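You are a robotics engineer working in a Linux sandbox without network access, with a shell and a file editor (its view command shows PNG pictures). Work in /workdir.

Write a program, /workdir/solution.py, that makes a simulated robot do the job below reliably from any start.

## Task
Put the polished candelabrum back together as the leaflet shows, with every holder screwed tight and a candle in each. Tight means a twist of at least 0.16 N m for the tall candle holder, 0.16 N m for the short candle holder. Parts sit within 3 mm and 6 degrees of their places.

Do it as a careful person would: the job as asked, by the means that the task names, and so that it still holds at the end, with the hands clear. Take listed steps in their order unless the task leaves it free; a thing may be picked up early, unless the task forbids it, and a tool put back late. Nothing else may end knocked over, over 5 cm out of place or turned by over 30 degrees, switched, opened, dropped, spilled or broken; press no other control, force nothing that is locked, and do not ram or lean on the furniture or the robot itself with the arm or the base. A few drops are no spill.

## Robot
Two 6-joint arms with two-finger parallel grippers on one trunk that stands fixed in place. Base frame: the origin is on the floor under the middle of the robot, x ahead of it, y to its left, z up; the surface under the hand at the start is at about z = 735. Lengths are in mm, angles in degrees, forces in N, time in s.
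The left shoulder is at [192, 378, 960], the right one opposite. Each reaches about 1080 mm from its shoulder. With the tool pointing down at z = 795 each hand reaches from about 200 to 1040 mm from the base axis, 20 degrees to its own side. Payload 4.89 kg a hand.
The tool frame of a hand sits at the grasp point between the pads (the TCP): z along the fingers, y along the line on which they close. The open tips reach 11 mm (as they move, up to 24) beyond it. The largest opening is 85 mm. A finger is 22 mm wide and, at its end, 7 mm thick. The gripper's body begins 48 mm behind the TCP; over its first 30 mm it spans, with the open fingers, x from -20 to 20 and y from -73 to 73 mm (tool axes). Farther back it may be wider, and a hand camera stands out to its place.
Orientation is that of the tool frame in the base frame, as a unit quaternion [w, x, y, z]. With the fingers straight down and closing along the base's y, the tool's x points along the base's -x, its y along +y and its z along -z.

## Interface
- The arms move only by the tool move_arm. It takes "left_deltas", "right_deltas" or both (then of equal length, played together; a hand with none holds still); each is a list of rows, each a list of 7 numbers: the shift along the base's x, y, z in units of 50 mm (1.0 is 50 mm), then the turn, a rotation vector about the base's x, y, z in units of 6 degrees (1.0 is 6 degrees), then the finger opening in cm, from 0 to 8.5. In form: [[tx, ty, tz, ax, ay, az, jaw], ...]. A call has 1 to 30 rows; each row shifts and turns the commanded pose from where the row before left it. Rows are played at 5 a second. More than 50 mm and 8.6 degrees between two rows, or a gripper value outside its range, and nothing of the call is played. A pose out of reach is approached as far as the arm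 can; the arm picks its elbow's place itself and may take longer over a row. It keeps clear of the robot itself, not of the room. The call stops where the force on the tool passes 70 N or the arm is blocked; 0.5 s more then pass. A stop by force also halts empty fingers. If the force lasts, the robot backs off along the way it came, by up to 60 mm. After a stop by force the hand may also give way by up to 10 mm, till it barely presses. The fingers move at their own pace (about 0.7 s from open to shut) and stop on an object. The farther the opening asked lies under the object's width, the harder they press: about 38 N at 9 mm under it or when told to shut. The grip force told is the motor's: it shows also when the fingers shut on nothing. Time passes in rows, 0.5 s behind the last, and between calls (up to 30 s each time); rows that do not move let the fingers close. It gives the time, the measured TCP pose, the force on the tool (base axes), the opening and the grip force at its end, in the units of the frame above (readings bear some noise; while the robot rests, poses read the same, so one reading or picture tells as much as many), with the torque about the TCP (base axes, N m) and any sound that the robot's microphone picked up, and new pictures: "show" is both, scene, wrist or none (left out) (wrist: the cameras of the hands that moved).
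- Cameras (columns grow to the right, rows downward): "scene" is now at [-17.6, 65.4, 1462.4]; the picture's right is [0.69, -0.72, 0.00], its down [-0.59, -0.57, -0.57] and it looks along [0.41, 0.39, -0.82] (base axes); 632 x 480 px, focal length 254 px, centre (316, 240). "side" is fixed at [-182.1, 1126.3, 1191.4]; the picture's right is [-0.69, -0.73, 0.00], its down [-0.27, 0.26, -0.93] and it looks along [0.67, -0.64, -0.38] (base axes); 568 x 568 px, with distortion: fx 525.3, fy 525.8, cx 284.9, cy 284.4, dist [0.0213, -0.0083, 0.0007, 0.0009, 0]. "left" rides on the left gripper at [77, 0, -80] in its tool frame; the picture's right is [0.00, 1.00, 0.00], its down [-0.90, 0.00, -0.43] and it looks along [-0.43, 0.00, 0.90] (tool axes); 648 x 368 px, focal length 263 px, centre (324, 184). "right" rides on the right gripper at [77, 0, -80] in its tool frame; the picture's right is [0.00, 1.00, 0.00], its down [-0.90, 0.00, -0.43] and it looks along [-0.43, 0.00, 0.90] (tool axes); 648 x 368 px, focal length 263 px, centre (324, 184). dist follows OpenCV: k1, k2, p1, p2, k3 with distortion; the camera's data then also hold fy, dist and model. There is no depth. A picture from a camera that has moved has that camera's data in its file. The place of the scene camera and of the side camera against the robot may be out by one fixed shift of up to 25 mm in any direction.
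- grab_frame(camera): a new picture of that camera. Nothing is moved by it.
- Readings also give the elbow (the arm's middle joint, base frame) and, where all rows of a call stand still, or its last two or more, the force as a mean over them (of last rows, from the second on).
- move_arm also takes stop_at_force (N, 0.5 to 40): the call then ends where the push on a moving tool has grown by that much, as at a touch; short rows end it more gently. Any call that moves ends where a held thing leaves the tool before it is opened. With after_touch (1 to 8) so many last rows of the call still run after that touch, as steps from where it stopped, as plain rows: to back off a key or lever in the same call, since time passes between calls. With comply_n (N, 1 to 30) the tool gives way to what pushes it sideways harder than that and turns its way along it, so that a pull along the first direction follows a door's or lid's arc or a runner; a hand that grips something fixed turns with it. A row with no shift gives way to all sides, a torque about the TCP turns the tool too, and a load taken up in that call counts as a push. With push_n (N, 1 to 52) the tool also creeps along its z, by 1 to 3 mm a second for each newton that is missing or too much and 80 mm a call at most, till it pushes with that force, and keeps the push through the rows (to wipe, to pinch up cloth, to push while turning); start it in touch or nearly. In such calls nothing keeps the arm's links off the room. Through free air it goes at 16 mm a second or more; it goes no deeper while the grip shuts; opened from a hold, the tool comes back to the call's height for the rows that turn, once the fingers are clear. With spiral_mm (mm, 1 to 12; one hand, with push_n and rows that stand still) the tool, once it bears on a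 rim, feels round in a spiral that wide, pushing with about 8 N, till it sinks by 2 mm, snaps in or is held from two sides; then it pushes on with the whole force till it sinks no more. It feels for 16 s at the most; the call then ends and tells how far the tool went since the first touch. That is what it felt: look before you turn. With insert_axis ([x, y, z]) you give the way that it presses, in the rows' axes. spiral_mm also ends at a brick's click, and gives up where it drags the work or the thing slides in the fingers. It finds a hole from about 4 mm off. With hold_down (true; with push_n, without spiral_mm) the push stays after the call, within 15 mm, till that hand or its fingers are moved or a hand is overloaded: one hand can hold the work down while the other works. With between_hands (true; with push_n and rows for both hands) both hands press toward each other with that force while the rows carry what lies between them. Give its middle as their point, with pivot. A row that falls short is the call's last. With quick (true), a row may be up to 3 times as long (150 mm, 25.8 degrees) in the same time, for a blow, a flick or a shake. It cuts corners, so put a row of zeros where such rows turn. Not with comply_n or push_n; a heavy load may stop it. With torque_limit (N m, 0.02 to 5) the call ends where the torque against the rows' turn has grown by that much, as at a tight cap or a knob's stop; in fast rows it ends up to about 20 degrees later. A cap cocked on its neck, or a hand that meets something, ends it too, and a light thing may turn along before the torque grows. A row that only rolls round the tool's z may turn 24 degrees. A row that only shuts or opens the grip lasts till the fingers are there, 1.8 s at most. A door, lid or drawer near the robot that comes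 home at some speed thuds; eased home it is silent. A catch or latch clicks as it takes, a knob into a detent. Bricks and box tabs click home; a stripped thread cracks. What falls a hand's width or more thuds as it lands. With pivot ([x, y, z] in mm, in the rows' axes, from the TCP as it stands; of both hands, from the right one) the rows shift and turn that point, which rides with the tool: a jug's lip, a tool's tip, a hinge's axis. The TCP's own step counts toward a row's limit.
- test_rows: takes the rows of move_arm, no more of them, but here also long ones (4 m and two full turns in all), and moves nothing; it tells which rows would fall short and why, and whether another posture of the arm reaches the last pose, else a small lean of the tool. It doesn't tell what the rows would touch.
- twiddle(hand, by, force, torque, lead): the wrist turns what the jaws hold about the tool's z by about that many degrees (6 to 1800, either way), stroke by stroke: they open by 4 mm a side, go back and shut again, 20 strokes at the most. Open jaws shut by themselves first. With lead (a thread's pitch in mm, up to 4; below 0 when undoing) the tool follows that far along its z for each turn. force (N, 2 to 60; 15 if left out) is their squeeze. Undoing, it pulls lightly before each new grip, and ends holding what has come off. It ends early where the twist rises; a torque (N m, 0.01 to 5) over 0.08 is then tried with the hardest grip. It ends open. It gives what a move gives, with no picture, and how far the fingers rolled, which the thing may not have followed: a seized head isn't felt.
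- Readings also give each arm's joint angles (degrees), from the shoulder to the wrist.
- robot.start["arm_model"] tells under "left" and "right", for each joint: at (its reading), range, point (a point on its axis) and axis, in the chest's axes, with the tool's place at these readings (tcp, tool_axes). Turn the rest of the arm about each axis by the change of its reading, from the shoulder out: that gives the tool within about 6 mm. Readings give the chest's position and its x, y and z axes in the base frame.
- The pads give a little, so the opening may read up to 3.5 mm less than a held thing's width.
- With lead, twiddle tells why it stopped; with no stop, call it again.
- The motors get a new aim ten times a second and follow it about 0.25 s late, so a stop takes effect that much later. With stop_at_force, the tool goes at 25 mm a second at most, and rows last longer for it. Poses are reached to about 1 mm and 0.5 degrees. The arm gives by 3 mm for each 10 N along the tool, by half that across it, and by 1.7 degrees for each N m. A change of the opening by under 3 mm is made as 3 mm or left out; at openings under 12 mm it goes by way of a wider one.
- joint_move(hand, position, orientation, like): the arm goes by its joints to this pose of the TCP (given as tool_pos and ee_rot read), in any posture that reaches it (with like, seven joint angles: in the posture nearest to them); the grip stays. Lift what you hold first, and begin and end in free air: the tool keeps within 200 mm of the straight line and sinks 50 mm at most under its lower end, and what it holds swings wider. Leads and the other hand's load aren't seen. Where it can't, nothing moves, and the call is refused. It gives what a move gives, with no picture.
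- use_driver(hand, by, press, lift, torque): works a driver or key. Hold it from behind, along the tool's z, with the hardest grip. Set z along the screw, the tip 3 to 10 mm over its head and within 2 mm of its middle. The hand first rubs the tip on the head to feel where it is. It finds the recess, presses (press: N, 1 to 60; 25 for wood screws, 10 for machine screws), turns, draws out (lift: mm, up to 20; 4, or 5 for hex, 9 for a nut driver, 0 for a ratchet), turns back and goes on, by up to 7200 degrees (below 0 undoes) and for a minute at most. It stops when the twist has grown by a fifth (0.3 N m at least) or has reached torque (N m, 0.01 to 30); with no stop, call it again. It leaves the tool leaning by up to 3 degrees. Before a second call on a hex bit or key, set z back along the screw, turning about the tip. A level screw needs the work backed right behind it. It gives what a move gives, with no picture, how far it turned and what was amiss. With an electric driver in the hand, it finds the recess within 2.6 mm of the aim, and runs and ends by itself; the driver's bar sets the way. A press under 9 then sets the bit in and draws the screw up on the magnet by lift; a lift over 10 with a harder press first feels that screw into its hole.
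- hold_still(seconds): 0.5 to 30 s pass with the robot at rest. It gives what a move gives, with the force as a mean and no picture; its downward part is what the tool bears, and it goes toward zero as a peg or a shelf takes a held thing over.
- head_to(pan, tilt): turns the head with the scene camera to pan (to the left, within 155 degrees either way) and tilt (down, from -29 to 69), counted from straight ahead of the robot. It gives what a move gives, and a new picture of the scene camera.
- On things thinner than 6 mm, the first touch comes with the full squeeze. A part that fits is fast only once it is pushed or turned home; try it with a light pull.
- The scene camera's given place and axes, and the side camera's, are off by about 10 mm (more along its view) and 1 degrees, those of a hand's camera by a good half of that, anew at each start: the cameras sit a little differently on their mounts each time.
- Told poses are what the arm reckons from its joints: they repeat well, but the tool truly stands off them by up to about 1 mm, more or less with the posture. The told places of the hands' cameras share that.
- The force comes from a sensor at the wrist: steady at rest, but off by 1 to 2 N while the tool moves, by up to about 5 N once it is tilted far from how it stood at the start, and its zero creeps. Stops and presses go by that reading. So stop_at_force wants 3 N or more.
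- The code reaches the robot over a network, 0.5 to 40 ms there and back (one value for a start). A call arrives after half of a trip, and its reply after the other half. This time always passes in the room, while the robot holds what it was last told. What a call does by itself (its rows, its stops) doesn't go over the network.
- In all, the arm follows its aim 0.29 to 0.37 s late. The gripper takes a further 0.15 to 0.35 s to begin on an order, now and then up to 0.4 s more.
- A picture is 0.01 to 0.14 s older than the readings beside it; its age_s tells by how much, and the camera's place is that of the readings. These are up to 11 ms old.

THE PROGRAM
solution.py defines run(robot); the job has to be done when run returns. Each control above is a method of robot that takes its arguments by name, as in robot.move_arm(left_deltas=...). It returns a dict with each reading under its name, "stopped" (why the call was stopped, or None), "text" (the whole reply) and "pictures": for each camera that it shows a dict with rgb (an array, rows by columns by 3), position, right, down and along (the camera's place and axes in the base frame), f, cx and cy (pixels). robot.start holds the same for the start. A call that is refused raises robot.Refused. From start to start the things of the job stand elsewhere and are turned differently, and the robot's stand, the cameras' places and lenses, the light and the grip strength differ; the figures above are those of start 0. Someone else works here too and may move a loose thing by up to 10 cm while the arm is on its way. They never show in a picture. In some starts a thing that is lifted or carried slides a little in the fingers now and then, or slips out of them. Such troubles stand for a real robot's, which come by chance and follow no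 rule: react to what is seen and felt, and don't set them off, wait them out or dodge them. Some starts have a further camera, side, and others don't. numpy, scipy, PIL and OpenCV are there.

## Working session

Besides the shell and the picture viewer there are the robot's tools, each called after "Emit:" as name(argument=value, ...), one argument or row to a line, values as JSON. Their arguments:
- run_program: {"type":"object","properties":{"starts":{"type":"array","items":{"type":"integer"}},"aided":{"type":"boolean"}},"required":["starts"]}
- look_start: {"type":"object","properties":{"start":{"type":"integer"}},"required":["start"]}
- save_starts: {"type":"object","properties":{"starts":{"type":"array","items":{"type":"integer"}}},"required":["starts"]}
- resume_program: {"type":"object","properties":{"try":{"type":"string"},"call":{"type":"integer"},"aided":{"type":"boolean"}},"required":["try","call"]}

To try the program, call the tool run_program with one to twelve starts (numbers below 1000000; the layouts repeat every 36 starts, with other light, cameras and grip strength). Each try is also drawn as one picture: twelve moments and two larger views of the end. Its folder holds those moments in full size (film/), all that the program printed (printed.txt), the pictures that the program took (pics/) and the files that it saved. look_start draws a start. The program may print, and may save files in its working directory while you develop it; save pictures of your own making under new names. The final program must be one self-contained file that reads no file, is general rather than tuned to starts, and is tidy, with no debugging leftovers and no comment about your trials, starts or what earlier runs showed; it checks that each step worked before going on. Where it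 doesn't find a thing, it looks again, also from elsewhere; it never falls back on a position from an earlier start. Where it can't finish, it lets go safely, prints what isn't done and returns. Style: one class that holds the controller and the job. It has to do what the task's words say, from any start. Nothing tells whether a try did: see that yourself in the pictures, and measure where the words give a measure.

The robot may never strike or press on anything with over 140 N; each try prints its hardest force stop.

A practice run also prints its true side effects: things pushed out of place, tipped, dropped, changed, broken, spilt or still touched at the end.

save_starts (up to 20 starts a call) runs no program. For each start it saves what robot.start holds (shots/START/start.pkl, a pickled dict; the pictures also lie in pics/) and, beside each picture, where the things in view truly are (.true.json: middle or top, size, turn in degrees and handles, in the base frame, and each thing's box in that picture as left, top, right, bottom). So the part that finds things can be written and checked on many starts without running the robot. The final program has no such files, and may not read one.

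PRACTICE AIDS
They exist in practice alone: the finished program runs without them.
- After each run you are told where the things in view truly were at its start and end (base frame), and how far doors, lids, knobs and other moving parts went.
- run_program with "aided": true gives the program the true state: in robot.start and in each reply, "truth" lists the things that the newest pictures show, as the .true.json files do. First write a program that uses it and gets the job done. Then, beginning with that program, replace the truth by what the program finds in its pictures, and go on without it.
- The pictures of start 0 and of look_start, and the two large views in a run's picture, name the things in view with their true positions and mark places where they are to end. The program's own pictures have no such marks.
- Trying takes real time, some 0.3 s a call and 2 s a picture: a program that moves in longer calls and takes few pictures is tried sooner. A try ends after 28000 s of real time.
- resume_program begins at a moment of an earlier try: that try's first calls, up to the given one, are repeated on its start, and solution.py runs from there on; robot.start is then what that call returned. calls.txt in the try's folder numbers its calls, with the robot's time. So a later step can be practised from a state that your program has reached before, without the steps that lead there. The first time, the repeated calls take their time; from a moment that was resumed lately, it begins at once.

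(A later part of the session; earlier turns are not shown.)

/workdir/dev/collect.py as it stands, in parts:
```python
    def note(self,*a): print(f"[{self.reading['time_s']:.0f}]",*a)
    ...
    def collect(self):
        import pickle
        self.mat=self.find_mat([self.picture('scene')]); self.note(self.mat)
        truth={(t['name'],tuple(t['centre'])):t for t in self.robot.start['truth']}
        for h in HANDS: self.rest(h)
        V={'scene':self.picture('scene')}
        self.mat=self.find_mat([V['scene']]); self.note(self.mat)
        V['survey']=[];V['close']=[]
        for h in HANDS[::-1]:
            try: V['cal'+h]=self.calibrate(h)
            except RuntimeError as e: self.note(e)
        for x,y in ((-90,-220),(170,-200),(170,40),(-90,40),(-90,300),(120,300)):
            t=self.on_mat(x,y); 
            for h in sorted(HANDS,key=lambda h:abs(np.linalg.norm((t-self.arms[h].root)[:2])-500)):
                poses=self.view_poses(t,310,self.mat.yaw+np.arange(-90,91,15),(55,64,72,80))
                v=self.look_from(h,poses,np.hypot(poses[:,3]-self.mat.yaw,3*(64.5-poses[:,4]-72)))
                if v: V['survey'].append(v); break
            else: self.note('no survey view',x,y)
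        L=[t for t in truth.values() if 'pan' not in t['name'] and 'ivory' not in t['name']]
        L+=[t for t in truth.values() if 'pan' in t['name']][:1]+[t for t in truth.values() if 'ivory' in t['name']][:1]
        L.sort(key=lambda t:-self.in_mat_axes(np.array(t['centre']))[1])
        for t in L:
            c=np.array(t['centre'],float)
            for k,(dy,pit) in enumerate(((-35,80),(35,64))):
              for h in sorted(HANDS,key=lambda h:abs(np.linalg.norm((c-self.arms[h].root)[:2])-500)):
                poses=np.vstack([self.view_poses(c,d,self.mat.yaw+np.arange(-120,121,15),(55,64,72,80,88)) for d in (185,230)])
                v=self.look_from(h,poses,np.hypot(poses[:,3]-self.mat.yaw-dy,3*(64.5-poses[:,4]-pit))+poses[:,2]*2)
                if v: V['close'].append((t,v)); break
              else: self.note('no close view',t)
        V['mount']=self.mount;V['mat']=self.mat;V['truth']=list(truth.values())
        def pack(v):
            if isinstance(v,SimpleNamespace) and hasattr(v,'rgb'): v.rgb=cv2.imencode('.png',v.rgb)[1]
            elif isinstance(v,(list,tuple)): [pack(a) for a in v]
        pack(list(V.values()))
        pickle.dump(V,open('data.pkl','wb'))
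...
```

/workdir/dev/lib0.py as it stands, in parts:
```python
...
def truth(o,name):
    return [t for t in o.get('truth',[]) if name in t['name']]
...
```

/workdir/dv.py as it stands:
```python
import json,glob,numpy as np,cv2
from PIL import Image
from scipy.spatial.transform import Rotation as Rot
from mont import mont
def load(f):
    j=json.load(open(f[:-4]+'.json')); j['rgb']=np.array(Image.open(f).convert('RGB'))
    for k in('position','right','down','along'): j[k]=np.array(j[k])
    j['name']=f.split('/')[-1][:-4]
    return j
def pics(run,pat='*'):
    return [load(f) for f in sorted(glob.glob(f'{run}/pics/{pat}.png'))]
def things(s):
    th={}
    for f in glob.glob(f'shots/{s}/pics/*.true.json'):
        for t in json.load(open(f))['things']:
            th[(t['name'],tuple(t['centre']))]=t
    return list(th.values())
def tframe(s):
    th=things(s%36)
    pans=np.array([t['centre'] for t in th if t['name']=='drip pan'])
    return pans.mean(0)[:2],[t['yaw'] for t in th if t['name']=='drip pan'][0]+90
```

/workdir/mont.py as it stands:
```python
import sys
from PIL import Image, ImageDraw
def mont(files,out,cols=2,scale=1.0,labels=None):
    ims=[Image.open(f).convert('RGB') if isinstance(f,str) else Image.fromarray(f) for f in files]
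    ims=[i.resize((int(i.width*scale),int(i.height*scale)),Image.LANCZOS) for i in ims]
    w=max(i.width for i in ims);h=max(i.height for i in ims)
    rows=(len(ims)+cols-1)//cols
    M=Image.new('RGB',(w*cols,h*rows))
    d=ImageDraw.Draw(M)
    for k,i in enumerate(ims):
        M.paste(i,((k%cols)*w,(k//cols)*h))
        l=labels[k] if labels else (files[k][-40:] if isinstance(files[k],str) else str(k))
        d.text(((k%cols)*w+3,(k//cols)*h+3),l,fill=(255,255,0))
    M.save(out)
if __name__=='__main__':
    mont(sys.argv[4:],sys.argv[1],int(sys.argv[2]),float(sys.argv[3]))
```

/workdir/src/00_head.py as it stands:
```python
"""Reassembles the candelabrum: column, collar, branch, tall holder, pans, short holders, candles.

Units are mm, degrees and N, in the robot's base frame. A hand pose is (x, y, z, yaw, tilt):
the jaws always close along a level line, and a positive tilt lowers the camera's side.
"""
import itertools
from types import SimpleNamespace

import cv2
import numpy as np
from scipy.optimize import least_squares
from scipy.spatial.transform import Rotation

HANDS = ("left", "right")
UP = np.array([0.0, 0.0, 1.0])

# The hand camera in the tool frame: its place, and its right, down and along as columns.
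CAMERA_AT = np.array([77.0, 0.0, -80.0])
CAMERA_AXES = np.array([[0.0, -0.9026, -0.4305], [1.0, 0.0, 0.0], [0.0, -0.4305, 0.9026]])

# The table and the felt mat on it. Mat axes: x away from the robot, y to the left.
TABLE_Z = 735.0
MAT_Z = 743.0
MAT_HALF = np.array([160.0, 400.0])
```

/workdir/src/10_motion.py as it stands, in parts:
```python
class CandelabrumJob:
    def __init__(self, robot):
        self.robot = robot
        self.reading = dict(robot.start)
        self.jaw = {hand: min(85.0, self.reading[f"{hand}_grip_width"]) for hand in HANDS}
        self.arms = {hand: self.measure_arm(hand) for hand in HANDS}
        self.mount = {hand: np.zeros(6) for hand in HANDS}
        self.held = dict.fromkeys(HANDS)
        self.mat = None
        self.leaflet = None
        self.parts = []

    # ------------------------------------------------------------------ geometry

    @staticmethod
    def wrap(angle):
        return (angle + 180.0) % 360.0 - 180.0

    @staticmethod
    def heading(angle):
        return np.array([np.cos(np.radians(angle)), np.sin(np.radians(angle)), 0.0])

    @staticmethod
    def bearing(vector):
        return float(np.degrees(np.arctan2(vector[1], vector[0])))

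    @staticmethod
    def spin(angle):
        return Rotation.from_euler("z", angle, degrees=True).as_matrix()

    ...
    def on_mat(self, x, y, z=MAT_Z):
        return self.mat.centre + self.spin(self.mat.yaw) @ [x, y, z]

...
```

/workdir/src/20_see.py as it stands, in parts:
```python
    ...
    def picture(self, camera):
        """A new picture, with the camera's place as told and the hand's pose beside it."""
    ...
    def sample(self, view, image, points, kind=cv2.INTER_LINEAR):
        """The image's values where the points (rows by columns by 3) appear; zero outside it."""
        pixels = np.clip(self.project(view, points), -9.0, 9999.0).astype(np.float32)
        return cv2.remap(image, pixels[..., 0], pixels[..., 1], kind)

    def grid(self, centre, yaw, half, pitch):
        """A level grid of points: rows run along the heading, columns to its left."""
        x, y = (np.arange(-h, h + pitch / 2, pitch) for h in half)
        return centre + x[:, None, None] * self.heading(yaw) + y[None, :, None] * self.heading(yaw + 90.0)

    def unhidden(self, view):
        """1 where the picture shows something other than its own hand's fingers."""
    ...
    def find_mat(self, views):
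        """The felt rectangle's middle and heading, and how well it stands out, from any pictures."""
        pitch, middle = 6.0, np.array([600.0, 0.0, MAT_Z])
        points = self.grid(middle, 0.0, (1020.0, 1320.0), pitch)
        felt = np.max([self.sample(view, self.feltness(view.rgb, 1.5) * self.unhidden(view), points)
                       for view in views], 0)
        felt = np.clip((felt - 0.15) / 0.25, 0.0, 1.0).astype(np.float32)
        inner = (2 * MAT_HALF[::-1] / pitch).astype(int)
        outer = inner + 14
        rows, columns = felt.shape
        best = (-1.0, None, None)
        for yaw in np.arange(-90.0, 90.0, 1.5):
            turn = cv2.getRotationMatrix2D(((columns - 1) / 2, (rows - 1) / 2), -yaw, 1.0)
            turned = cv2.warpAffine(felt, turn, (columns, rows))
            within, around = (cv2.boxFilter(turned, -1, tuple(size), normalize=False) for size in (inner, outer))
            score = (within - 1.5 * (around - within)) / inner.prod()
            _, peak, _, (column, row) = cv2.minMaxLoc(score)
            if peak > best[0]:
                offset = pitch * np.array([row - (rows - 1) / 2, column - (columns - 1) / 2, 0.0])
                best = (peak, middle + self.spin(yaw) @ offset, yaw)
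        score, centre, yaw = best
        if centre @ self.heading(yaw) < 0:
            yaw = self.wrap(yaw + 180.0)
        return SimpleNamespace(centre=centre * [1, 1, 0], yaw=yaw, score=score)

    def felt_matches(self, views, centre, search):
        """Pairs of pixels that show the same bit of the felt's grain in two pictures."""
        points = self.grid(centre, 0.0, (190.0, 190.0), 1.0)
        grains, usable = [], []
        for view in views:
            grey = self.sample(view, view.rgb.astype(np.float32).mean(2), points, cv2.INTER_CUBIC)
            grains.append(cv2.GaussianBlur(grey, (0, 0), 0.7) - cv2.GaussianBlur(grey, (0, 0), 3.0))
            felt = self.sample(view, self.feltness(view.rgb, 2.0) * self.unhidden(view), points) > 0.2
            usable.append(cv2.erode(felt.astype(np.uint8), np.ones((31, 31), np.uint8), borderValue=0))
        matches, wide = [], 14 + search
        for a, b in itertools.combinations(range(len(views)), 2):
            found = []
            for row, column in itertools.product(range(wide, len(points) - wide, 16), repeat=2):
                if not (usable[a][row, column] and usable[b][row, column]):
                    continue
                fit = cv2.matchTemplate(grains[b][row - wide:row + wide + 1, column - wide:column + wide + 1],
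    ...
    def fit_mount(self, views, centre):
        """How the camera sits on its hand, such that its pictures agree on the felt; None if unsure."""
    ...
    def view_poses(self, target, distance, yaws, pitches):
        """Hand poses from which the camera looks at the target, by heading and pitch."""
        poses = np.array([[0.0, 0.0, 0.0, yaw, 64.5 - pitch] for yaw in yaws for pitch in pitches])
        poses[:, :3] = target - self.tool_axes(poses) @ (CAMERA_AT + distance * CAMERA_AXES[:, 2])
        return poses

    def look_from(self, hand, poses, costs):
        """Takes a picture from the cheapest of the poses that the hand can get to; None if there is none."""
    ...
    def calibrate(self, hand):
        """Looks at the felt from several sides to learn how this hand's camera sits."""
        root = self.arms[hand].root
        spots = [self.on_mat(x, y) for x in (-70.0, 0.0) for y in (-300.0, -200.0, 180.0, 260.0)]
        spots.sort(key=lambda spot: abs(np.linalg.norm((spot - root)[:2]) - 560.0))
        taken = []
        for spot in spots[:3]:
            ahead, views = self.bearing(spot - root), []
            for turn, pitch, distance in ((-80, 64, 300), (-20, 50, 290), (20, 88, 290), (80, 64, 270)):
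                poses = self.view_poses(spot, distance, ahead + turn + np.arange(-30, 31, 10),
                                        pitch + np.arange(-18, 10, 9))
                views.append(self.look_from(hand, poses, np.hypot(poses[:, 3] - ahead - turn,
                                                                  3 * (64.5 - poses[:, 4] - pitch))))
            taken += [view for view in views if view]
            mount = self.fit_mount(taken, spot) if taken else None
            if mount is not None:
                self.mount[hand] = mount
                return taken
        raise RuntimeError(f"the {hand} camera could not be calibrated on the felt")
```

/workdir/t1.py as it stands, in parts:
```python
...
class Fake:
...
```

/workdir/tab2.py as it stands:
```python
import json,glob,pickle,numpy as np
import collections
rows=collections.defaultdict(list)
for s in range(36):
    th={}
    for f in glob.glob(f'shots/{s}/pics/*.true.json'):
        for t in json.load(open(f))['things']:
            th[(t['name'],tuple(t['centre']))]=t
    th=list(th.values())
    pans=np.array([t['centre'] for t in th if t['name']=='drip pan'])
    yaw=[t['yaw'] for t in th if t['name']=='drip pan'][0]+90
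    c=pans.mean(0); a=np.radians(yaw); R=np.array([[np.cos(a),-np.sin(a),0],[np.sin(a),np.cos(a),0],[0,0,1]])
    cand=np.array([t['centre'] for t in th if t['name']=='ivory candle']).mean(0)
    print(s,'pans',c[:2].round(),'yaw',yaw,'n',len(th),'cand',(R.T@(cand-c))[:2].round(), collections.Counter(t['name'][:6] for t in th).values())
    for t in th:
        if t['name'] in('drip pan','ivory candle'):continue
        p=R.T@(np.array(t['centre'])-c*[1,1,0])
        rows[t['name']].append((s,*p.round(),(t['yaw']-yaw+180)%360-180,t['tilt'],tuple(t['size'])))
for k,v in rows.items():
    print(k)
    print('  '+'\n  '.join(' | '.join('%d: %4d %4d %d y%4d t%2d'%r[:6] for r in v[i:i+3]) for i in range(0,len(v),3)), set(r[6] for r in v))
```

View /workdir/v/a.png

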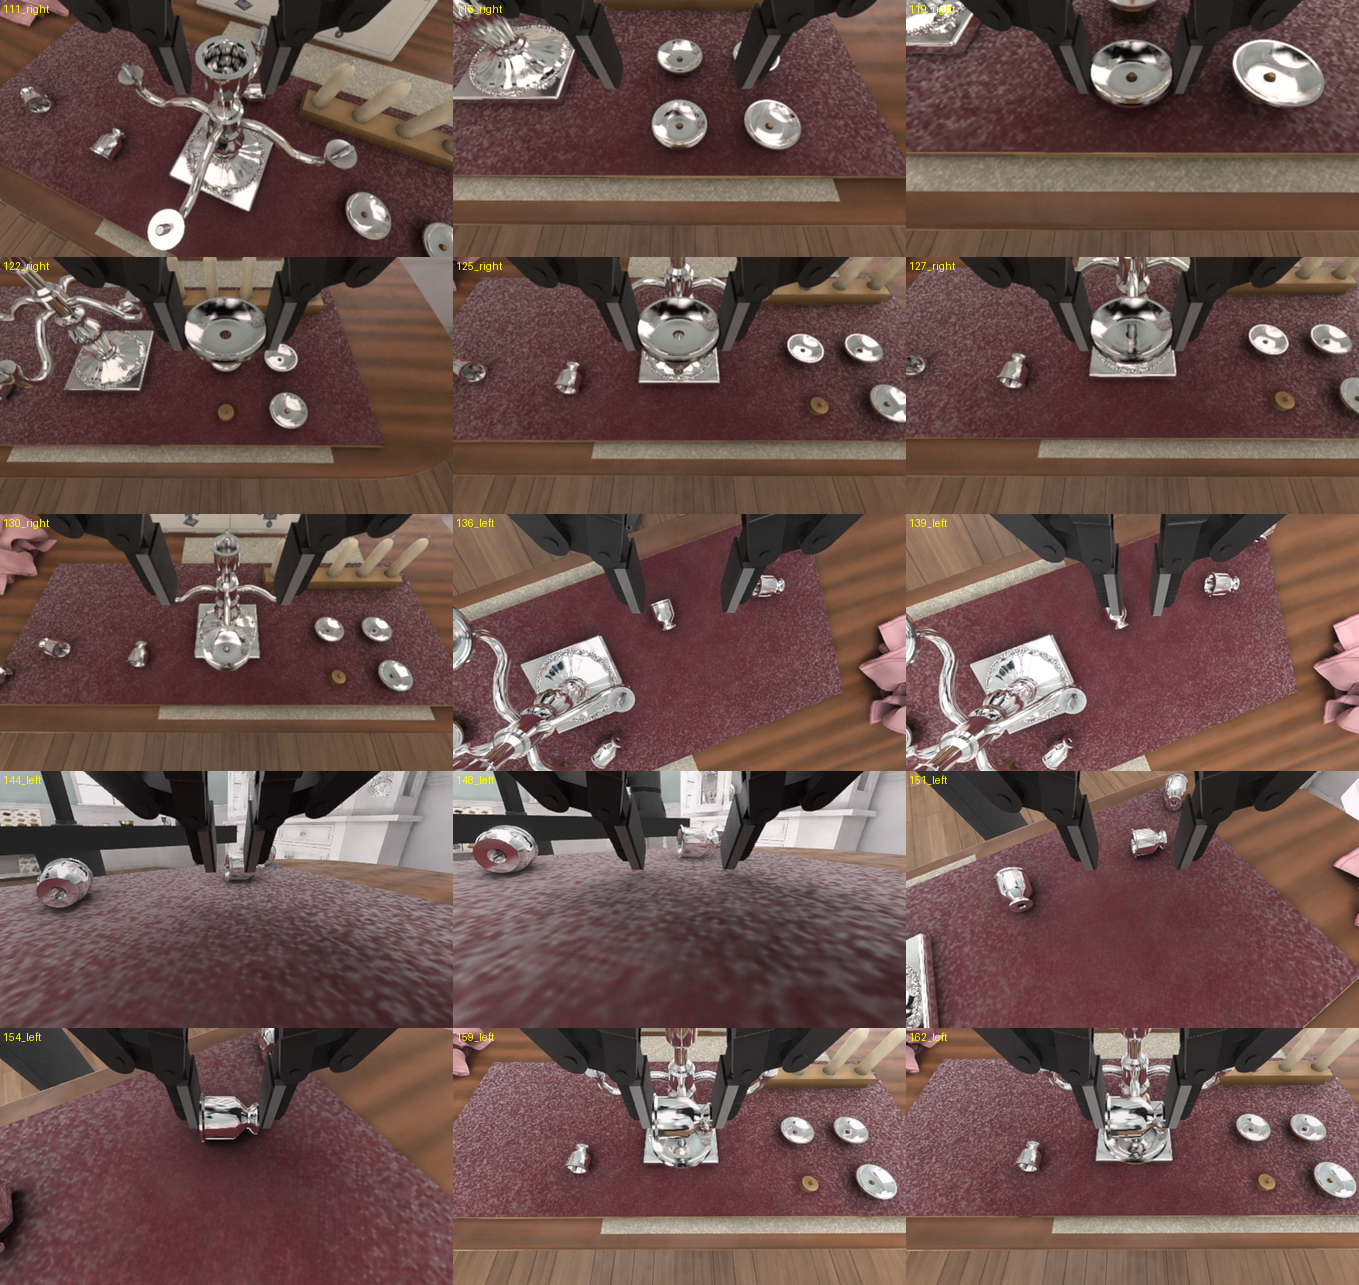

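```bash
cd /workdir; cat t1.py | head -40; python3 tab2.py | head -40 | cut -c1-230
```

```text
import pickle,time,numpy as np,solution as S
from dv import *
class Fake:
    def __init__(s,n): s.start=pickle.load(open(f'shots/{n}/start.pkl','rb'))
    def grab_frame(s,camera): return s.start
np.set_printoptions(precision=1,suppress=True)
if __name__=='__main__':
  for n in list(range(0,36,1))+[100,101,102,103]:
    J=S.CandelabrumJob(Fake(n)); t=time.time()
    e=[abs(J.posture_at(h,J.pose(h)[None]).joints[0]-np.array(J.reading[h+'_joint angles'])[[0,1,3,4,5,6]]).max() for h in S.HANDS]
    m=J.find_mat([J.picture('scene')]); c,a=tframe(n); c=np.r_[c,0]+J.spin(a)@[72.5,227.5,0]
    print(n,np.array(e),J.spin(-a)@(m.centre-c),m.yaw-a,round(m.score,2),round(time.time()-t,2))
  J=S.CandelabrumJob(Fake(5))
  print(J.posture_at('left',np.array([[600.2,300.1,1050.1,-45,0]])).joints,'[-1.6, 7.3, 0.0, 96.0, 103.6, 89.8, -46.5]')
  print(J.posture_at('right',np.array([[674.4,-53.1,919.8,45,0]])).joints,'[20.1, 34.5, 0.0, 77.7, 112.1, 90.0, -24.9]')
  print(J.arms)
0 pans [378. 220.] yaw 0.0 n 16 cand [172.   8.] dict_values([1, 1, 1, 4, 5, 1, 3])
1 pans [ 564. -112.] yaw -45.0 n 16 cand [172.   8.] dict_values([1, 1, 1, 4, 5, 1, 3])
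2 pans [ 564. -182.] yaw -45.0 n 16 cand [172.   7.] dict_values([1, 1, 1, 4, 5, 1, 3])
3 pans [ 458. -147.] yaw -45.0 n 16 cand [172.   7.] dict_values([1, 1, 1, 4, 5, 1, 3])
4 pans [ 599. -147.] yaw -45.0 n 16 cand [172.   8.] dict_values([1, 1, 1, 4, 5, 1, 3])
5 pans [ 628. -280.] yaw 0.0 n 16 cand [172.   8.] dict_values([1, 1, 1, 4, 5, 1, 3])
6 pans [528. -76.] yaw -45.0 n 16 cand [173.   7.] dict_values([1, 1, 1, 4, 5, 1, 3])
7 pans [478. 120.] yaw 0.0 n 16 cand [172.   8.] dict_values([1, 1, 1, 4, 5, 1, 3])
8 pans [428. 170.] yaw 0.0 n 16 cand [172.   8.] dict_values([1, 1, 1, 4, 5, 1, 3])
9 pans [ 528. -147.] yaw -45.0 n 16 cand [173.   7.] dict_values([1, 1, 1, 4, 5, 1, 3])
10 pans [ 528. -147.] yaw -45.0 n 16 cand [173.   8.] dict_values([1, 1, 1, 4, 5, 1, 3])
11 pans [528. -76.] yaw -45.0 n 16 cand [173.   7.] dict_values([1, 1, 1, 4, 5, 1, 3])
12 pans [ 599. -147.] yaw -45.0 n 16 cand [172.   8.] dict_values([1, 1, 1, 4, 5, 1, 3])
13 pans [457.  -6.] yaw -45.0 n 16 cand [172.   8.] dict_values([1, 1, 1, 4, 5, 1, 3])
14 pans [378. 220.] yaw 0.0 n 16 cand [172.   8.] dict_values([1, 1, 1, 4, 5, 1, 3])
15 pans [ 458. -147.] yaw -45.0 n 16 cand [172.   7.] dict_values([1, 1, 1, 4, 5, 1, 3])
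16 pans [ 457. -147.] yaw -45.0 n 16 cand [173.   8.] dict_values([1, 1, 1, 4, 5, 1, 3])
17 pans [328. 220.] yaw 0.0 n 16 cand [172.   8.] dict_values([1, 1, 1, 4, 5, 1, 3])
18 pans [478. 120.] yaw 0.0 n 16 cand [172.   8.] dict_values([1, 1, 1, 4, 5, 1, 3])
19 pans [457. -76.] yaw -45.0 n 16 cand [173.   7.] dict_values([1, 1, 1, 4, 5, 1, 3])
20 pans [ 493. -112.] yaw -45.0 n 16 cand [172.   8.] dict_values([1, 1, 1, 4, 5, 1, 3])
21 pans [457.  -6.] yaw -45.0 n 16 cand [172.   8.] dict_values([1, 1, 1, 4, 5, 1, 3])
22 pans [478. 120.] yaw 0.0 n 16 cand [172.   8.] dict_values([1, 1, 1, 4, 5, 1, 3])
23 pans [ 493. -112.] yaw -45.0 n 16 cand [172.   8.] dict_values([1, 1, 1, 4, 5, 1, 3])
24 pans [ 458. -147.] yaw -45.0 n 16 cand [172.   7.] dict_values([1, 1, 1, 4, 5, 1, 3])
25 pans [ 528. -147.] yaw -45.0 n 16 cand [173.   8.] dict_values([1, 1, 1, 4, 5, 1, 3])
26 pans [378. 220.] yaw 0.0 n 16 cand [172.   8.] dict_values([1, 1, 1, 4, 5, 1, 3])
27 pans [378. 170.] yaw 0.0 n 16 cand [172.   8.] dict_values([1, 1, 1, 4, 5, 1, 3])
28 pans [ 493. -112.] yaw -45.0 n 16 cand [172.   8.] dict_values([1, 1, 1, 4, 5, 1, 3])
29 pans [ 528. -147.] yaw -45.0 n 16 cand [173.   8.] dict_values([1, 1, 1, 4, 5, 1, 3])
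30 pans [493. -41.] yaw -45.0 n 16 cand [173.   7.] dict_values([1, 1, 1, 4, 5, 1, 3])
31 pans [328. 270.] yaw 0.0 n 16 cand [172.   8.] dict_values([1, 1, 1, 4, 5, 1, 3])
32 pans [478. 120.] yaw 0.0 n 16 cand [172.   8.] dict_values([1, 1, 1, 4, 5, 1, 3])
33 pans [ 493. -253.] yaw -45.0 n 16 cand [172.   7.] dict_values([1, 1, 1, 4, 5, 1, 3])
34 pans [478. 120.] yaw 0.0 n 16 cand [172.   8.] dict_values([1, 1, 1, 4, 5, 1, 3])
35 pans [ 628. -280.] yaw 0.0 n 16 cand [172.   8.] dict_values([1, 1, 1, 4, 5, 1, 3])
fluted column
  0:  -68  294 772 y -16 t 0 | 1:   62  118 772 y 120 t 0 | 2:  -60  217 772 y-121 t 0
  3:  -85  323 772 y 135 t 0 | 4:   39  327 772 y  48 t 0 | 5:  -64  292 772 y  80 t 0
  6:   14  124 772 y -75 t 0 | 7:  254  178 764 y-170 t 0 | 8:  -68  240 772 y -56 t 0
```

```bash
cd /workdir; cat > build.sh <<'EOF'
#!/bin/bash
cat src/00_head.py src/10_motion.py src/20_see.py "$@" > solution.py
EOF
chmod +x build.sh; ./build.sh dev/collect.py; cat > t2.py <<'EOF'
from t1 import *
np.set_printoptions(precision=2,suppress=True)
for n in list(range(0,36,2))+[23,103]:
    J=S.CandelabrumJob(Fake(n)); c,a=tframe(n); c=np.r_[c,0]+J.spin(a)@[72.5,227.5,0]
    J.mat=S.SimpleNamespace(centre=c,yaw=a)
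    v=J.picture('scene'); L=np.log(cv2.GaussianBlur(v.rgb.astype(np.float32),(0,0),1.5)+6)
    ch=np.dstack([L[...,0]-L[...,1],L[...,2]-L[...,1],L[...,1]])
    f=np.median(J.sample(v,ch,J.grid(J.on_mat(0,0),a,(120,350),10)).reshape(-1,3),0)
    w=np.median(J.sample(v,ch,J.grid(J.on_mat(100,-470,735),a,(120,30),10)).reshape(-1,3),0)
    g=ch.reshape(-1,3); br=g[(g[:,2]>np.percentile(g[:,2],60))]
    print(n,'felt',f,'wood',w,'bright',np.median(br,0),'felt-br',(f-np.median(br,0))[:2],'wood-br',(w-np.median(br,0))[:2])
EOF
python3 t2.py
```

```text
0 felt [0.17 0.02 4.64] wood [ 0.31 -0.26  4.47] bright [0.01 0.02 5.11] felt-br [0.16 0.01] wood-br [ 0.3  -0.28]
2 felt [0.37 0.01 4.04] wood [ 0.37 -0.35  4.26] bright [ 0.02 -0.02  4.95] felt-br [0.35 0.03] wood-br [ 0.34 -0.33]
4 felt [0.35 0.01 4.06] wood [ 0.36 -0.34  4.28] bright [ 0.03 -0.02  4.98] felt-br [0.33 0.03] wood-br [ 0.33 -0.32]
6 felt [0.32 0.06 4.17] wood [ 0.31 -0.29  4.32] bright [-0.02  0.02  5.04] felt-br [0.34 0.04] wood-br [ 0.33 -0.31]
8 felt [0.33 0.05 3.93] wood [ 0.34 -0.32  4.14] bright [-0.01  0.01  4.9 ] felt-br [0.34 0.05] wood-br [ 0.35 -0.33]
10 felt [0.37 0.06 4.12] wood [ 0.38 -0.28  4.24] bright [0.05 0.02 4.97] felt-br [0.32 0.04] wood-br [ 0.33 -0.3 ]
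12 felt [0.34 0.03 4.09] wood [ 0.35 -0.33  4.25] bright [ 0.01 -0.    4.99] felt-br [0.33 0.03] wood-br [ 0.34 -0.32]
14 felt [0.2  0.04 4.59] wood [ 0.36 -0.31  4.37] bright [ 0.02 -0.01  5.05] felt-br [0.17 0.05] wood-br [ 0.34 -0.3 ]
16 felt [0.35 0.07 4.13] wood [ 0.3  -0.27  4.35] bright [-0.01  0.02  5.09] felt-br [0.37 0.05] wood-br [ 0.31 -0.29]
18 felt [0.4  0.04 3.97] wood [ 0.36 -0.32  4.2 ] bright [0.01 0.   4.95] felt-br [0.39 0.04] wood-br [ 0.34 -0.32]
20 felt [ 0.36 -0.02  4.15] wood [ 0.35 -0.37  4.31] bright [ 0.02 -0.05  5.06] felt-br [0.34 0.03] wood-br [ 0.33 -0.33]
22 felt [0.42 0.02 4.04] wood [ 0.39 -0.36  4.3 ] bright [ 0.04 -0.01  4.97] felt-br [0.39 0.03] wood-br [ 0.35 -0.34]
24 felt [0.37 0.02 4.02] wood [ 0.35 -0.33  4.23] bright [ 0.01 -0.01  4.93] felt-br [0.35 0.03] wood-br [ 0.34 -0.33]
26 felt [0.37 0.04 4.03] wood [ 0.33 -0.28  4.35] bright [0.   0.   4.98] felt-br [0.36 0.03] wood-br [ 0.32 -0.29]
28 felt [0.38 0.01 3.87] wood [ 0.37 -0.36  4.04] bright [ 0.02 -0.03  4.8 ] felt-br [0.36 0.04] wood-br [ 0.34 -0.34]
30 felt [0.34 0.06 4.06] wood [ 0.34 -0.31  4.26] bright [-0.    0.01  4.97] felt-br [0.34 0.04] wood-br [ 0.34 -0.32]
32 felt [0.37 0.05 4.1 ] wood [ 0.31 -0.26  4.44] bright [0.   0.01 5.04] felt-br [0.37 0.04] wood-br [ 0.31 -0.26]
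34 felt [0.4  0.03 3.83] wood [ 0.32 -0.3   4.19] bright [-0.   -0.    4.79] felt-br [0.4  0.04] wood-br [ 0.33 -0.3 ]
23 felt [ 0.44 -0.02  4.  ] wood [ 0.43 -0.39  4.19] bright [ 0.08 -0.05  4.93] felt-br [0.35 0.03] wood-br [ 0.34 -0.34]
103 felt [0.02 0.01 4.91] wood [ 0.34 -0.29  4.47] bright [0.03 0.   5.03] felt-br [-0.01  0.  ] wood-br [ 0.31 -0.29]
```

```bash
cd /workdir; cat > dd.py <<'EOF'
import pickle,glob,time,numpy as np,cv2,importlib.util,sys,os
from types import SimpleNamespace
from mont import mont
np.set_printoptions(precision=2,suppress=True,linewidth=200)
def module(path='solution.py'):
    sp=importlib.util.spec_from_file_location('sol',path); m=importlib.util.module_from_spec(sp); sp.loader.exec_module(m); return m
S=module()
class Fake:
    def __init__(s,n): s.start=pickle.load(open(f'shots/{n%36}/start.pkl','rb'))
    def grab_frame(s,camera): return s.start
def runs(): return {int(f.split('start')[1].split('/')[0]):f for f in sorted(glob.glob('runs/*/data.pkl'))}
def data(n):
    V=pickle.load(open(runs()[n],'rb')); J=S.CandelabrumJob(Fake(n)); J.mount=V['mount']
    def un(v):
        if isinstance(v,SimpleNamespace) and hasattr(v,'rgb'):
            if v.rgb.ndim<3: v.rgb=cv2.imdecode(v.rgb,1)
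            if v.camera in J.mount: J.aim(v,J.mount[v.camera])
        elif isinstance(v,(list,tuple)): [un(a) for a in v]
    un(list(V.values()))
    pans=[t for t in V['truth'] if t['name']=='drip pan']; a=pans[0]['yaw']+90
    cs=[t['centre'] for t in V['truth'] if 'ivory' in t['name']]
    c=(np.mean([t['centre'] for t in pans],0)+J.spin(a)@[72.5,227.5,0]+np.mean(cs,0)+J.spin(a)@[-100,220,0])/2*[1,1,0]
    J.mat=V['truemat']=SimpleNamespace(centre=c,yaw=a)
    V['all']=V.get('calright',[])+V.get('calleft',[])+V['survey']+[v for t,v in V['close']]
    return J,V
EOF
cat > t3.py <<'EOF'
from dd import *
for n in (100,102):
  J,V=data(n); a=J.mat.yaw
  for v in V['survey']+[V['scene']]:
    L=np.log(cv2.GaussianBlur(v.rgb.astype(np.float32),(0,0),1.0)+6)
    ch=np.dstack([L[...,0]-L[...,1],L[...,2]-L[...,1],L[...,1]])*J.unhidden(v)[...,None]
    out=[]
    for name,c,h in (('felt',(0,0,743),(150,380)),('wood',(100,-450,735),(120,30)),('stripF',(-170,-110,735),(5,200)),('stripB',(210,-110,735),(30,200)),('pan',(-115,-185,758),(15,15)),('base',(-25,0,755),(50,50))):
        s=J.sample(v,ch,J.grid(J.on_mat(*c),a,h,2),cv2.INTER_NEAREST).reshape(-1,3); s=s[s[:,2]>0]
        if len(s)>100: m=np.median(s,0); out.append(f'{name} {m}~{np.median(abs(s-m),0)*1.5}')
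    print(n,v.camera,' '.join(out))
EOF
python3 t3.py
```

```text
100 right felt [0.43 0.02 4.1 ]~[0.15 0.03 0.3 ] wood [ 0.31 -0.2   4.56]~[0.02 0.01 0.05] stripF [ 0.07 -0.13  4.95]~[0.01 0.01 0.1 ] pan [ 0.01 -0.02  5.18]~[0.02 0.02 0.24] base [ 0.02 -0.02  5.09]~[0.03 0.01 0.24]
100 right felt [0.48 0.03 4.1 ]~[0.14 0.03 0.33] wood [ 0.34 -0.28  4.49]~[0.03 0.05 0.09] stripB [ 0.06 -0.12  5.04]~[0.   0.01 0.03] base [ 0.01 -0.03  5.16]~[0.03 0.02 0.18]
100 right felt [0.49 0.03 3.99]~[0.12 0.03 0.18] stripB [ 0.06 -0.12  4.97]~[0.   0.01 0.04] base [ 0.01 -0.02  5.22]~[0.02 0.02 0.36]
100 left felt [0.42 0.06 4.1 ]~[0.13 0.03 0.27] stripF [ 0.06 -0.09  4.92]~[0.01 0.01 0.1 ] pan [0.   0.01 5.02]~[0.02 0.01 0.15] base [0.01 0.   5.09]~[0.03 0.01 0.15]
100 left felt [0.43 0.06 4.11]~[0.15 0.03 0.24] stripF [ 0.06 -0.08  4.99]~[0.01 0.01 0.16] base [0.01 0.   5.17]~[0.03 0.01 0.19]
100 left felt [0.47 0.07 4.  ]~[0.12 0.03 0.24] stripB [ 0.06 -0.07  5.06]~[0.   0.01 0.04] base [0.01 0.   5.09]~[0.02 0.01 0.24]
100 scene felt [0.43 0.01 4.03]~[0.13 0.03 0.2 ] wood [ 0.4  -0.33  4.28]~[0.02 0.02 0.09] stripF [ 0.11 -0.14  4.76]~[0.02 0.01 0.09] stripB [ 0.1  -0.13  4.91]~[0.01 0.01 0.03] pan [ 0.05 -0.04  4.87]~[0.03 0.02 0.25] base [ 0.05 -0.03  4.92]~[0.03 0.01 0.23]
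102 right felt [0.34 0.03 4.17]~[0.19 0.05 0.36] wood [ 0.31 -0.27  4.49]~[0.03 0.02 0.07] stripF [ 0.03 -0.1   4.97]~[0.01 0.01 0.06] stripB [ 0.03 -0.1   5.09]~[0.01 0.02 0.05] pan [ 0.   -0.01  5.22]~[0.01 0.01 0.29] base [ 0.01 -0.01  5.09]~[0.03 0.01 0.25]
102 right felt [0.45 0.05 4.02]~[0.14 0.04 0.31] wood [ 0.31 -0.29  4.39]~[0.03 0.04 0.09] stripB [ 0.03 -0.1   5.  ]~[0.   0.01 0.05] base [-0.   -0.01  5.07]~[0.02 0.01 0.16]
102 right felt [0.45 0.05 4.07]~[0.12 0.03 0.17] stripB [ 0.03 -0.11  5.04]~[0.01 0.01 0.08] base [ 0.   -0.    5.22]~[0.01 0.01 0.3 ]
102 left felt [0.4  0.04 4.26]~[0.13 0.02 0.27] stripF [ 0.05 -0.1   5.02]~[0.   0.01 0.07] stripB [ 0.05 -0.09  5.14]~[0.   0.01 0.04] pan [ 0.   -0.01  5.11]~[0.03 0.01 0.14] base [ 0.01 -0.01  5.21]~[0.03 0.01 0.13]
102 left felt [0.42 0.04 4.25]~[0.13 0.03 0.25] stripF [ 0.05 -0.1   5.06]~[0.01 0.01 0.12] base [ 0.01 -0.01  5.23]~[0.04 0.01 0.17]
102 left felt [0.46 0.05 4.12]~[0.11 0.03 0.23] stripB [ 0.04 -0.09  5.16]~[0.   0.01 0.06] base [ 0.   -0.01  5.27]~[0.01 0.01 0.28]
102 scene felt [0.37 0.04 4.14]~[0.11 0.03 0.2 ] wood [ 0.36 -0.31  4.31]~[0.02 0.03 0.1 ] stripF [ 0.06 -0.1   4.84]~[0.01 0.01 0.06] stripB [ 0.05 -0.09  4.97]~[0.01 0.01 0.07] pan [0.03 0.   4.78]~[0.05 0.02 0.45] base [ 0.03 -0.    4.95]~[0.04 0.01 0.26]
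```

```bash
cd /workdir; cat > t4.py <<'EOF'
from dd import *
def white(J,views):
    px=[]
    for v in views:
        s=J.sample(v,cv2.GaussianBlur(v.rgb.astype(np.float32),(0,0),1.0)*J.unhidden(v)[...,None],J.grid(J.on_mat(-60,-100,755),J.mat.yaw,(80,200),2),cv2.INTER_NEAREST).reshape(-1,3)
        px.append(s[(s[:,1]>140)&(s.max(1)<240)])
    px=np.vstack(px); return np.median(px/px[:,1:2],0)
ims=[]
for n,idx in ((100,(2,5,9,13)),(102,(0,3))):
  J,V=data(n)
  W={h:white(J,[v for v in V['all'] if v.camera==h]) for h in S.HANDS}; print(W)
  A=[v for t,v in V['close']]
  for v in ([V['survey'][2],A[5],A[8],A[10]] if n==100 else [V['survey'][1],V['survey'][2]]):
    f=cv2.GaussianBlur(v.rgb.astype(np.float32),(0,0),0.6)/W[v.camera]
    w=f[...,0]-np.minimum(f[...,1],f[...,2])
    g=np.clip(255-w*7,0,255).astype(np.uint8)*J.unhidden(v)
    ims+=[v.rgb[::-1,::-1],np.dstack([g]*3)[::-1,::-1]]
mont(ims,'v/a.png',2,1.0)
EOF
python3 t4.py
```

```text
{'left': array([1.01, 1.  , 1.  ], dtype=float32), 'right': array([1.02, 1.  , 0.97], dtype=float32)}
{'left': array([1.01, 1.  , 0.99], dtype=float32), 'right': array([1.  , 1.  , 0.99], dtype=float32)}
```

View /workdir/v/a.png

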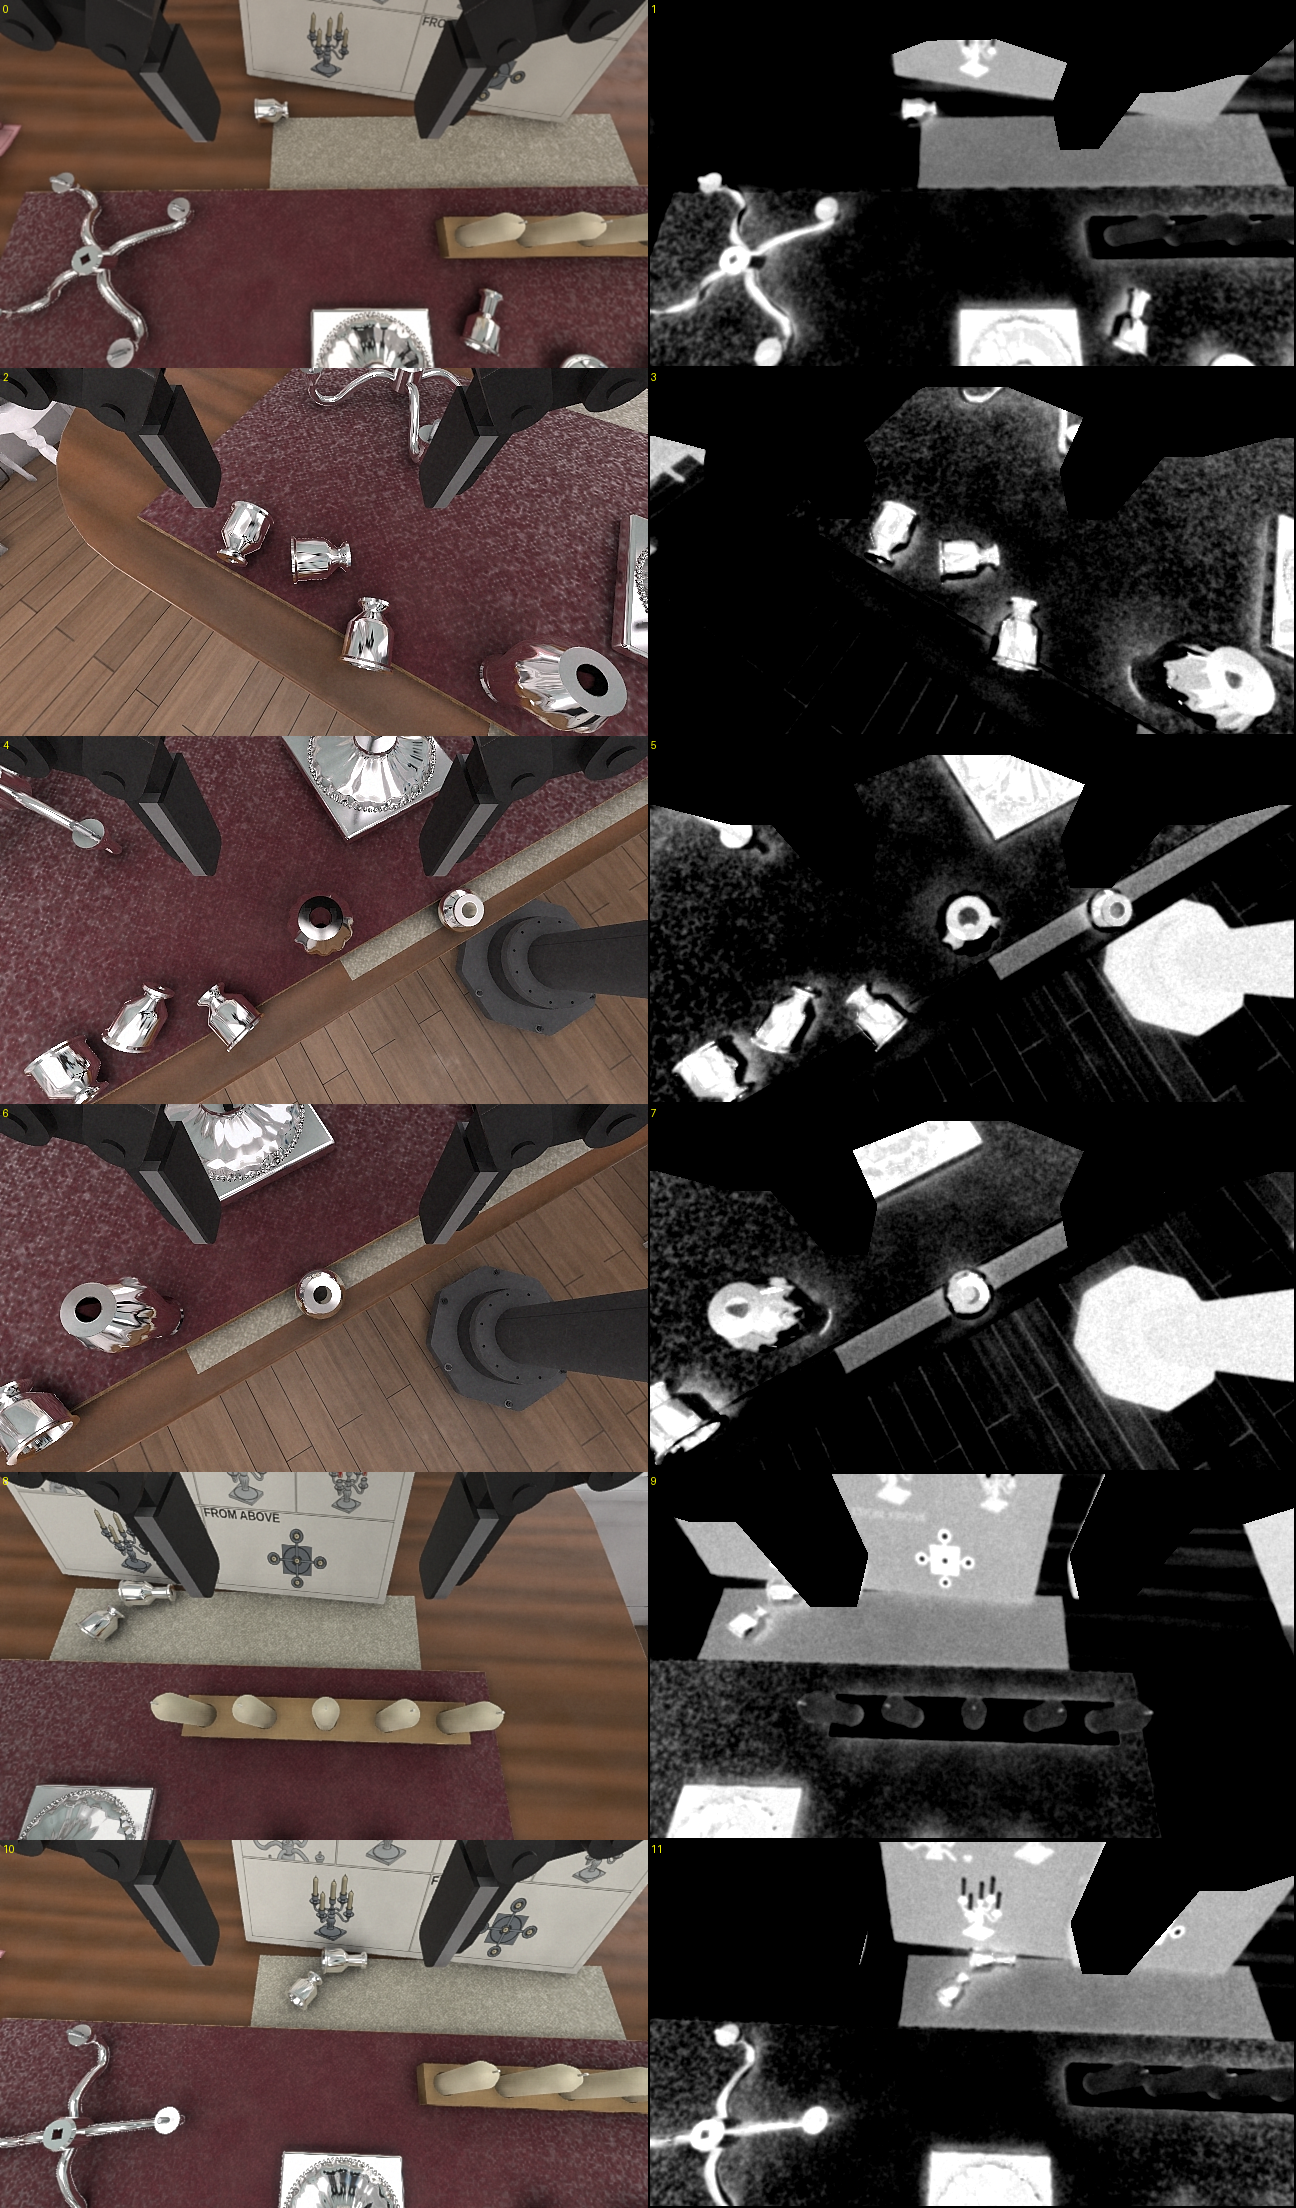

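```bash
cd /workdir; python3 - <<'EOF'
s=open('src/20_see.py').read()
s=s.replace('''    @staticmethod
    def feltness(rgb, blur):
        """Above about 0.25 on the wine-red felt, near zero or below on wood, metal and paper."""
        logs = np.log(cv2.GaussianBlur(rgb.astype(np.float32), (0, 0), blur) + 6.0)
        red, blue = logs[..., 0] - logs[..., 1], logs[..., 2] - logs[..., 1]
        return np.minimum(red + blue, 0.3 + 5.0 * blue)
''','''    def colours(self, view, blur):
        """The picture's red and blue against its green (as logarithms), and the green itself."""
        rgb = cv2.GaussianBlur(view.rgb.astype(np.float32), (0, 0), blur) + 6.0
        red, blue = (np.log(rgb[..., channel] / rgb[..., 1]) - cast
                     for channel, cast in zip((0, 2), self.cast[view.camera]))
        return red, blue, rgb[..., 1]

    def balance(self, views):
        """Learns a camera's colour cast from the bright and nearly colourless things that it sees."""
        camera, tints = views[0].camera, []
        self.cast[camera] = (0.0, 0.0)
        for view in views:
            colours = np.dstack(self.colours(view, 1.0)) * self.unhidden(view)[..., None]
            if camera in HANDS:
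                colours = self.sample(view, colours, self.grid(self.mat.centre + MAT_Z * UP, self.mat.yaw,
                                                               MAT_HALF - 40.0, 2.0), cv2.INTER_NEAREST)
            colours = colours.reshape(-1, 3)
            tints.append(colours[(colours[:, 2] > 125) & (colours[:, 2] < 235) & (np.abs(colours[:, :2]) < 0.13).all(1), :2])
        tints = np.vstack(tints)
        if len(tints) > 200:
            cast = np.median(tints, 0)
            for _ in range(3):
                cast = np.median(tints[np.argsort(np.abs(tints - cast).sum(1))[:len(tints) // 2]], 0)
            self.cast[camera] = tuple(map(float, cast))

    def feltness(self, view, blur):
        """Above about 0.25 on the wine-red felt, near zero or below on wood, metal and paper."""
        red, blue, _ = self.colours(view, blur)
        return np.minimum(red + blue, 0.3 + 5.0 * blue) * self.unhidden(view)
''')
s=s.replace("self.feltness(view.rgb, 1.5) * self.unhidden(view)","self.feltness(view, 1.5)").replace("self.feltness(view.rgb, 2.0) * self.unhidden(view)","self.feltness(view, 2.0)")
s=s.replace('''            mount = self.fit_mount(taken, spot) if taken else None
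''','''            if not taken:
                continue
            self.balance(taken)
            mount = self.fit_mount(taken, spot)
''')
open('src/20_see.py','w').write(s)
s=open('src/10_motion.py').read()
s=s.replace('''        self.held = dict''','''        self.cast = dict.fromkeys(HANDS + ("scene",), (0.0, 0.0))
        self.held = dict''')
open('src/10_motion.py','w').write(s)
s=open('dev/collect.py').read()
s=s.replace("self.mat=self.find_mat([self.picture('scene')]); self.note(self.mat)","v=self.picture('scene'); self.balance([v]); self.mat=self.find_mat([v])")
s=s.replace("self.mat=self.find_mat([V['scene']]); self.note(self.mat)","self.balance([V['scene']]); self.mat=self.find_mat([V['scene']]); self.note(round(self.mat.score,2))")
s=s.replace("        L=[t for t in truth.values() if 'pan' not in","""        V['leaf']=[]
        for y,dy in ((-220,25),(220,-25)):
            t=self.on_mat(260,y*.6,790)
            for h in sorted(HANDS,key=lambda h:abs(np.linalg.norm((self.on_mat(0,y)-self.arms[h].root)[:2])-500)):
                poses=self.view_poses(t,400,self.mat.yaw+np.arange(-60,61,10),(25,35,45,55))
                v=self.look_from(h,poses,np.hypot(poses[:,3]-self.mat.yaw-dy,2*(64.5-poses[:,4]-35)))
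                if v: V['leaf'].append(v); break
        L=[t for t in truth.values() if 'pan' not in""")
s=s.replace("V['mount']=self.mount;","V['cast']=self.cast;V['mount']=self.mount;")
open('dev/collect.py','w').write(s)
EOF
./build.sh dev/collect.py; python3 -c "import solution"
```

```text
(no output)
```

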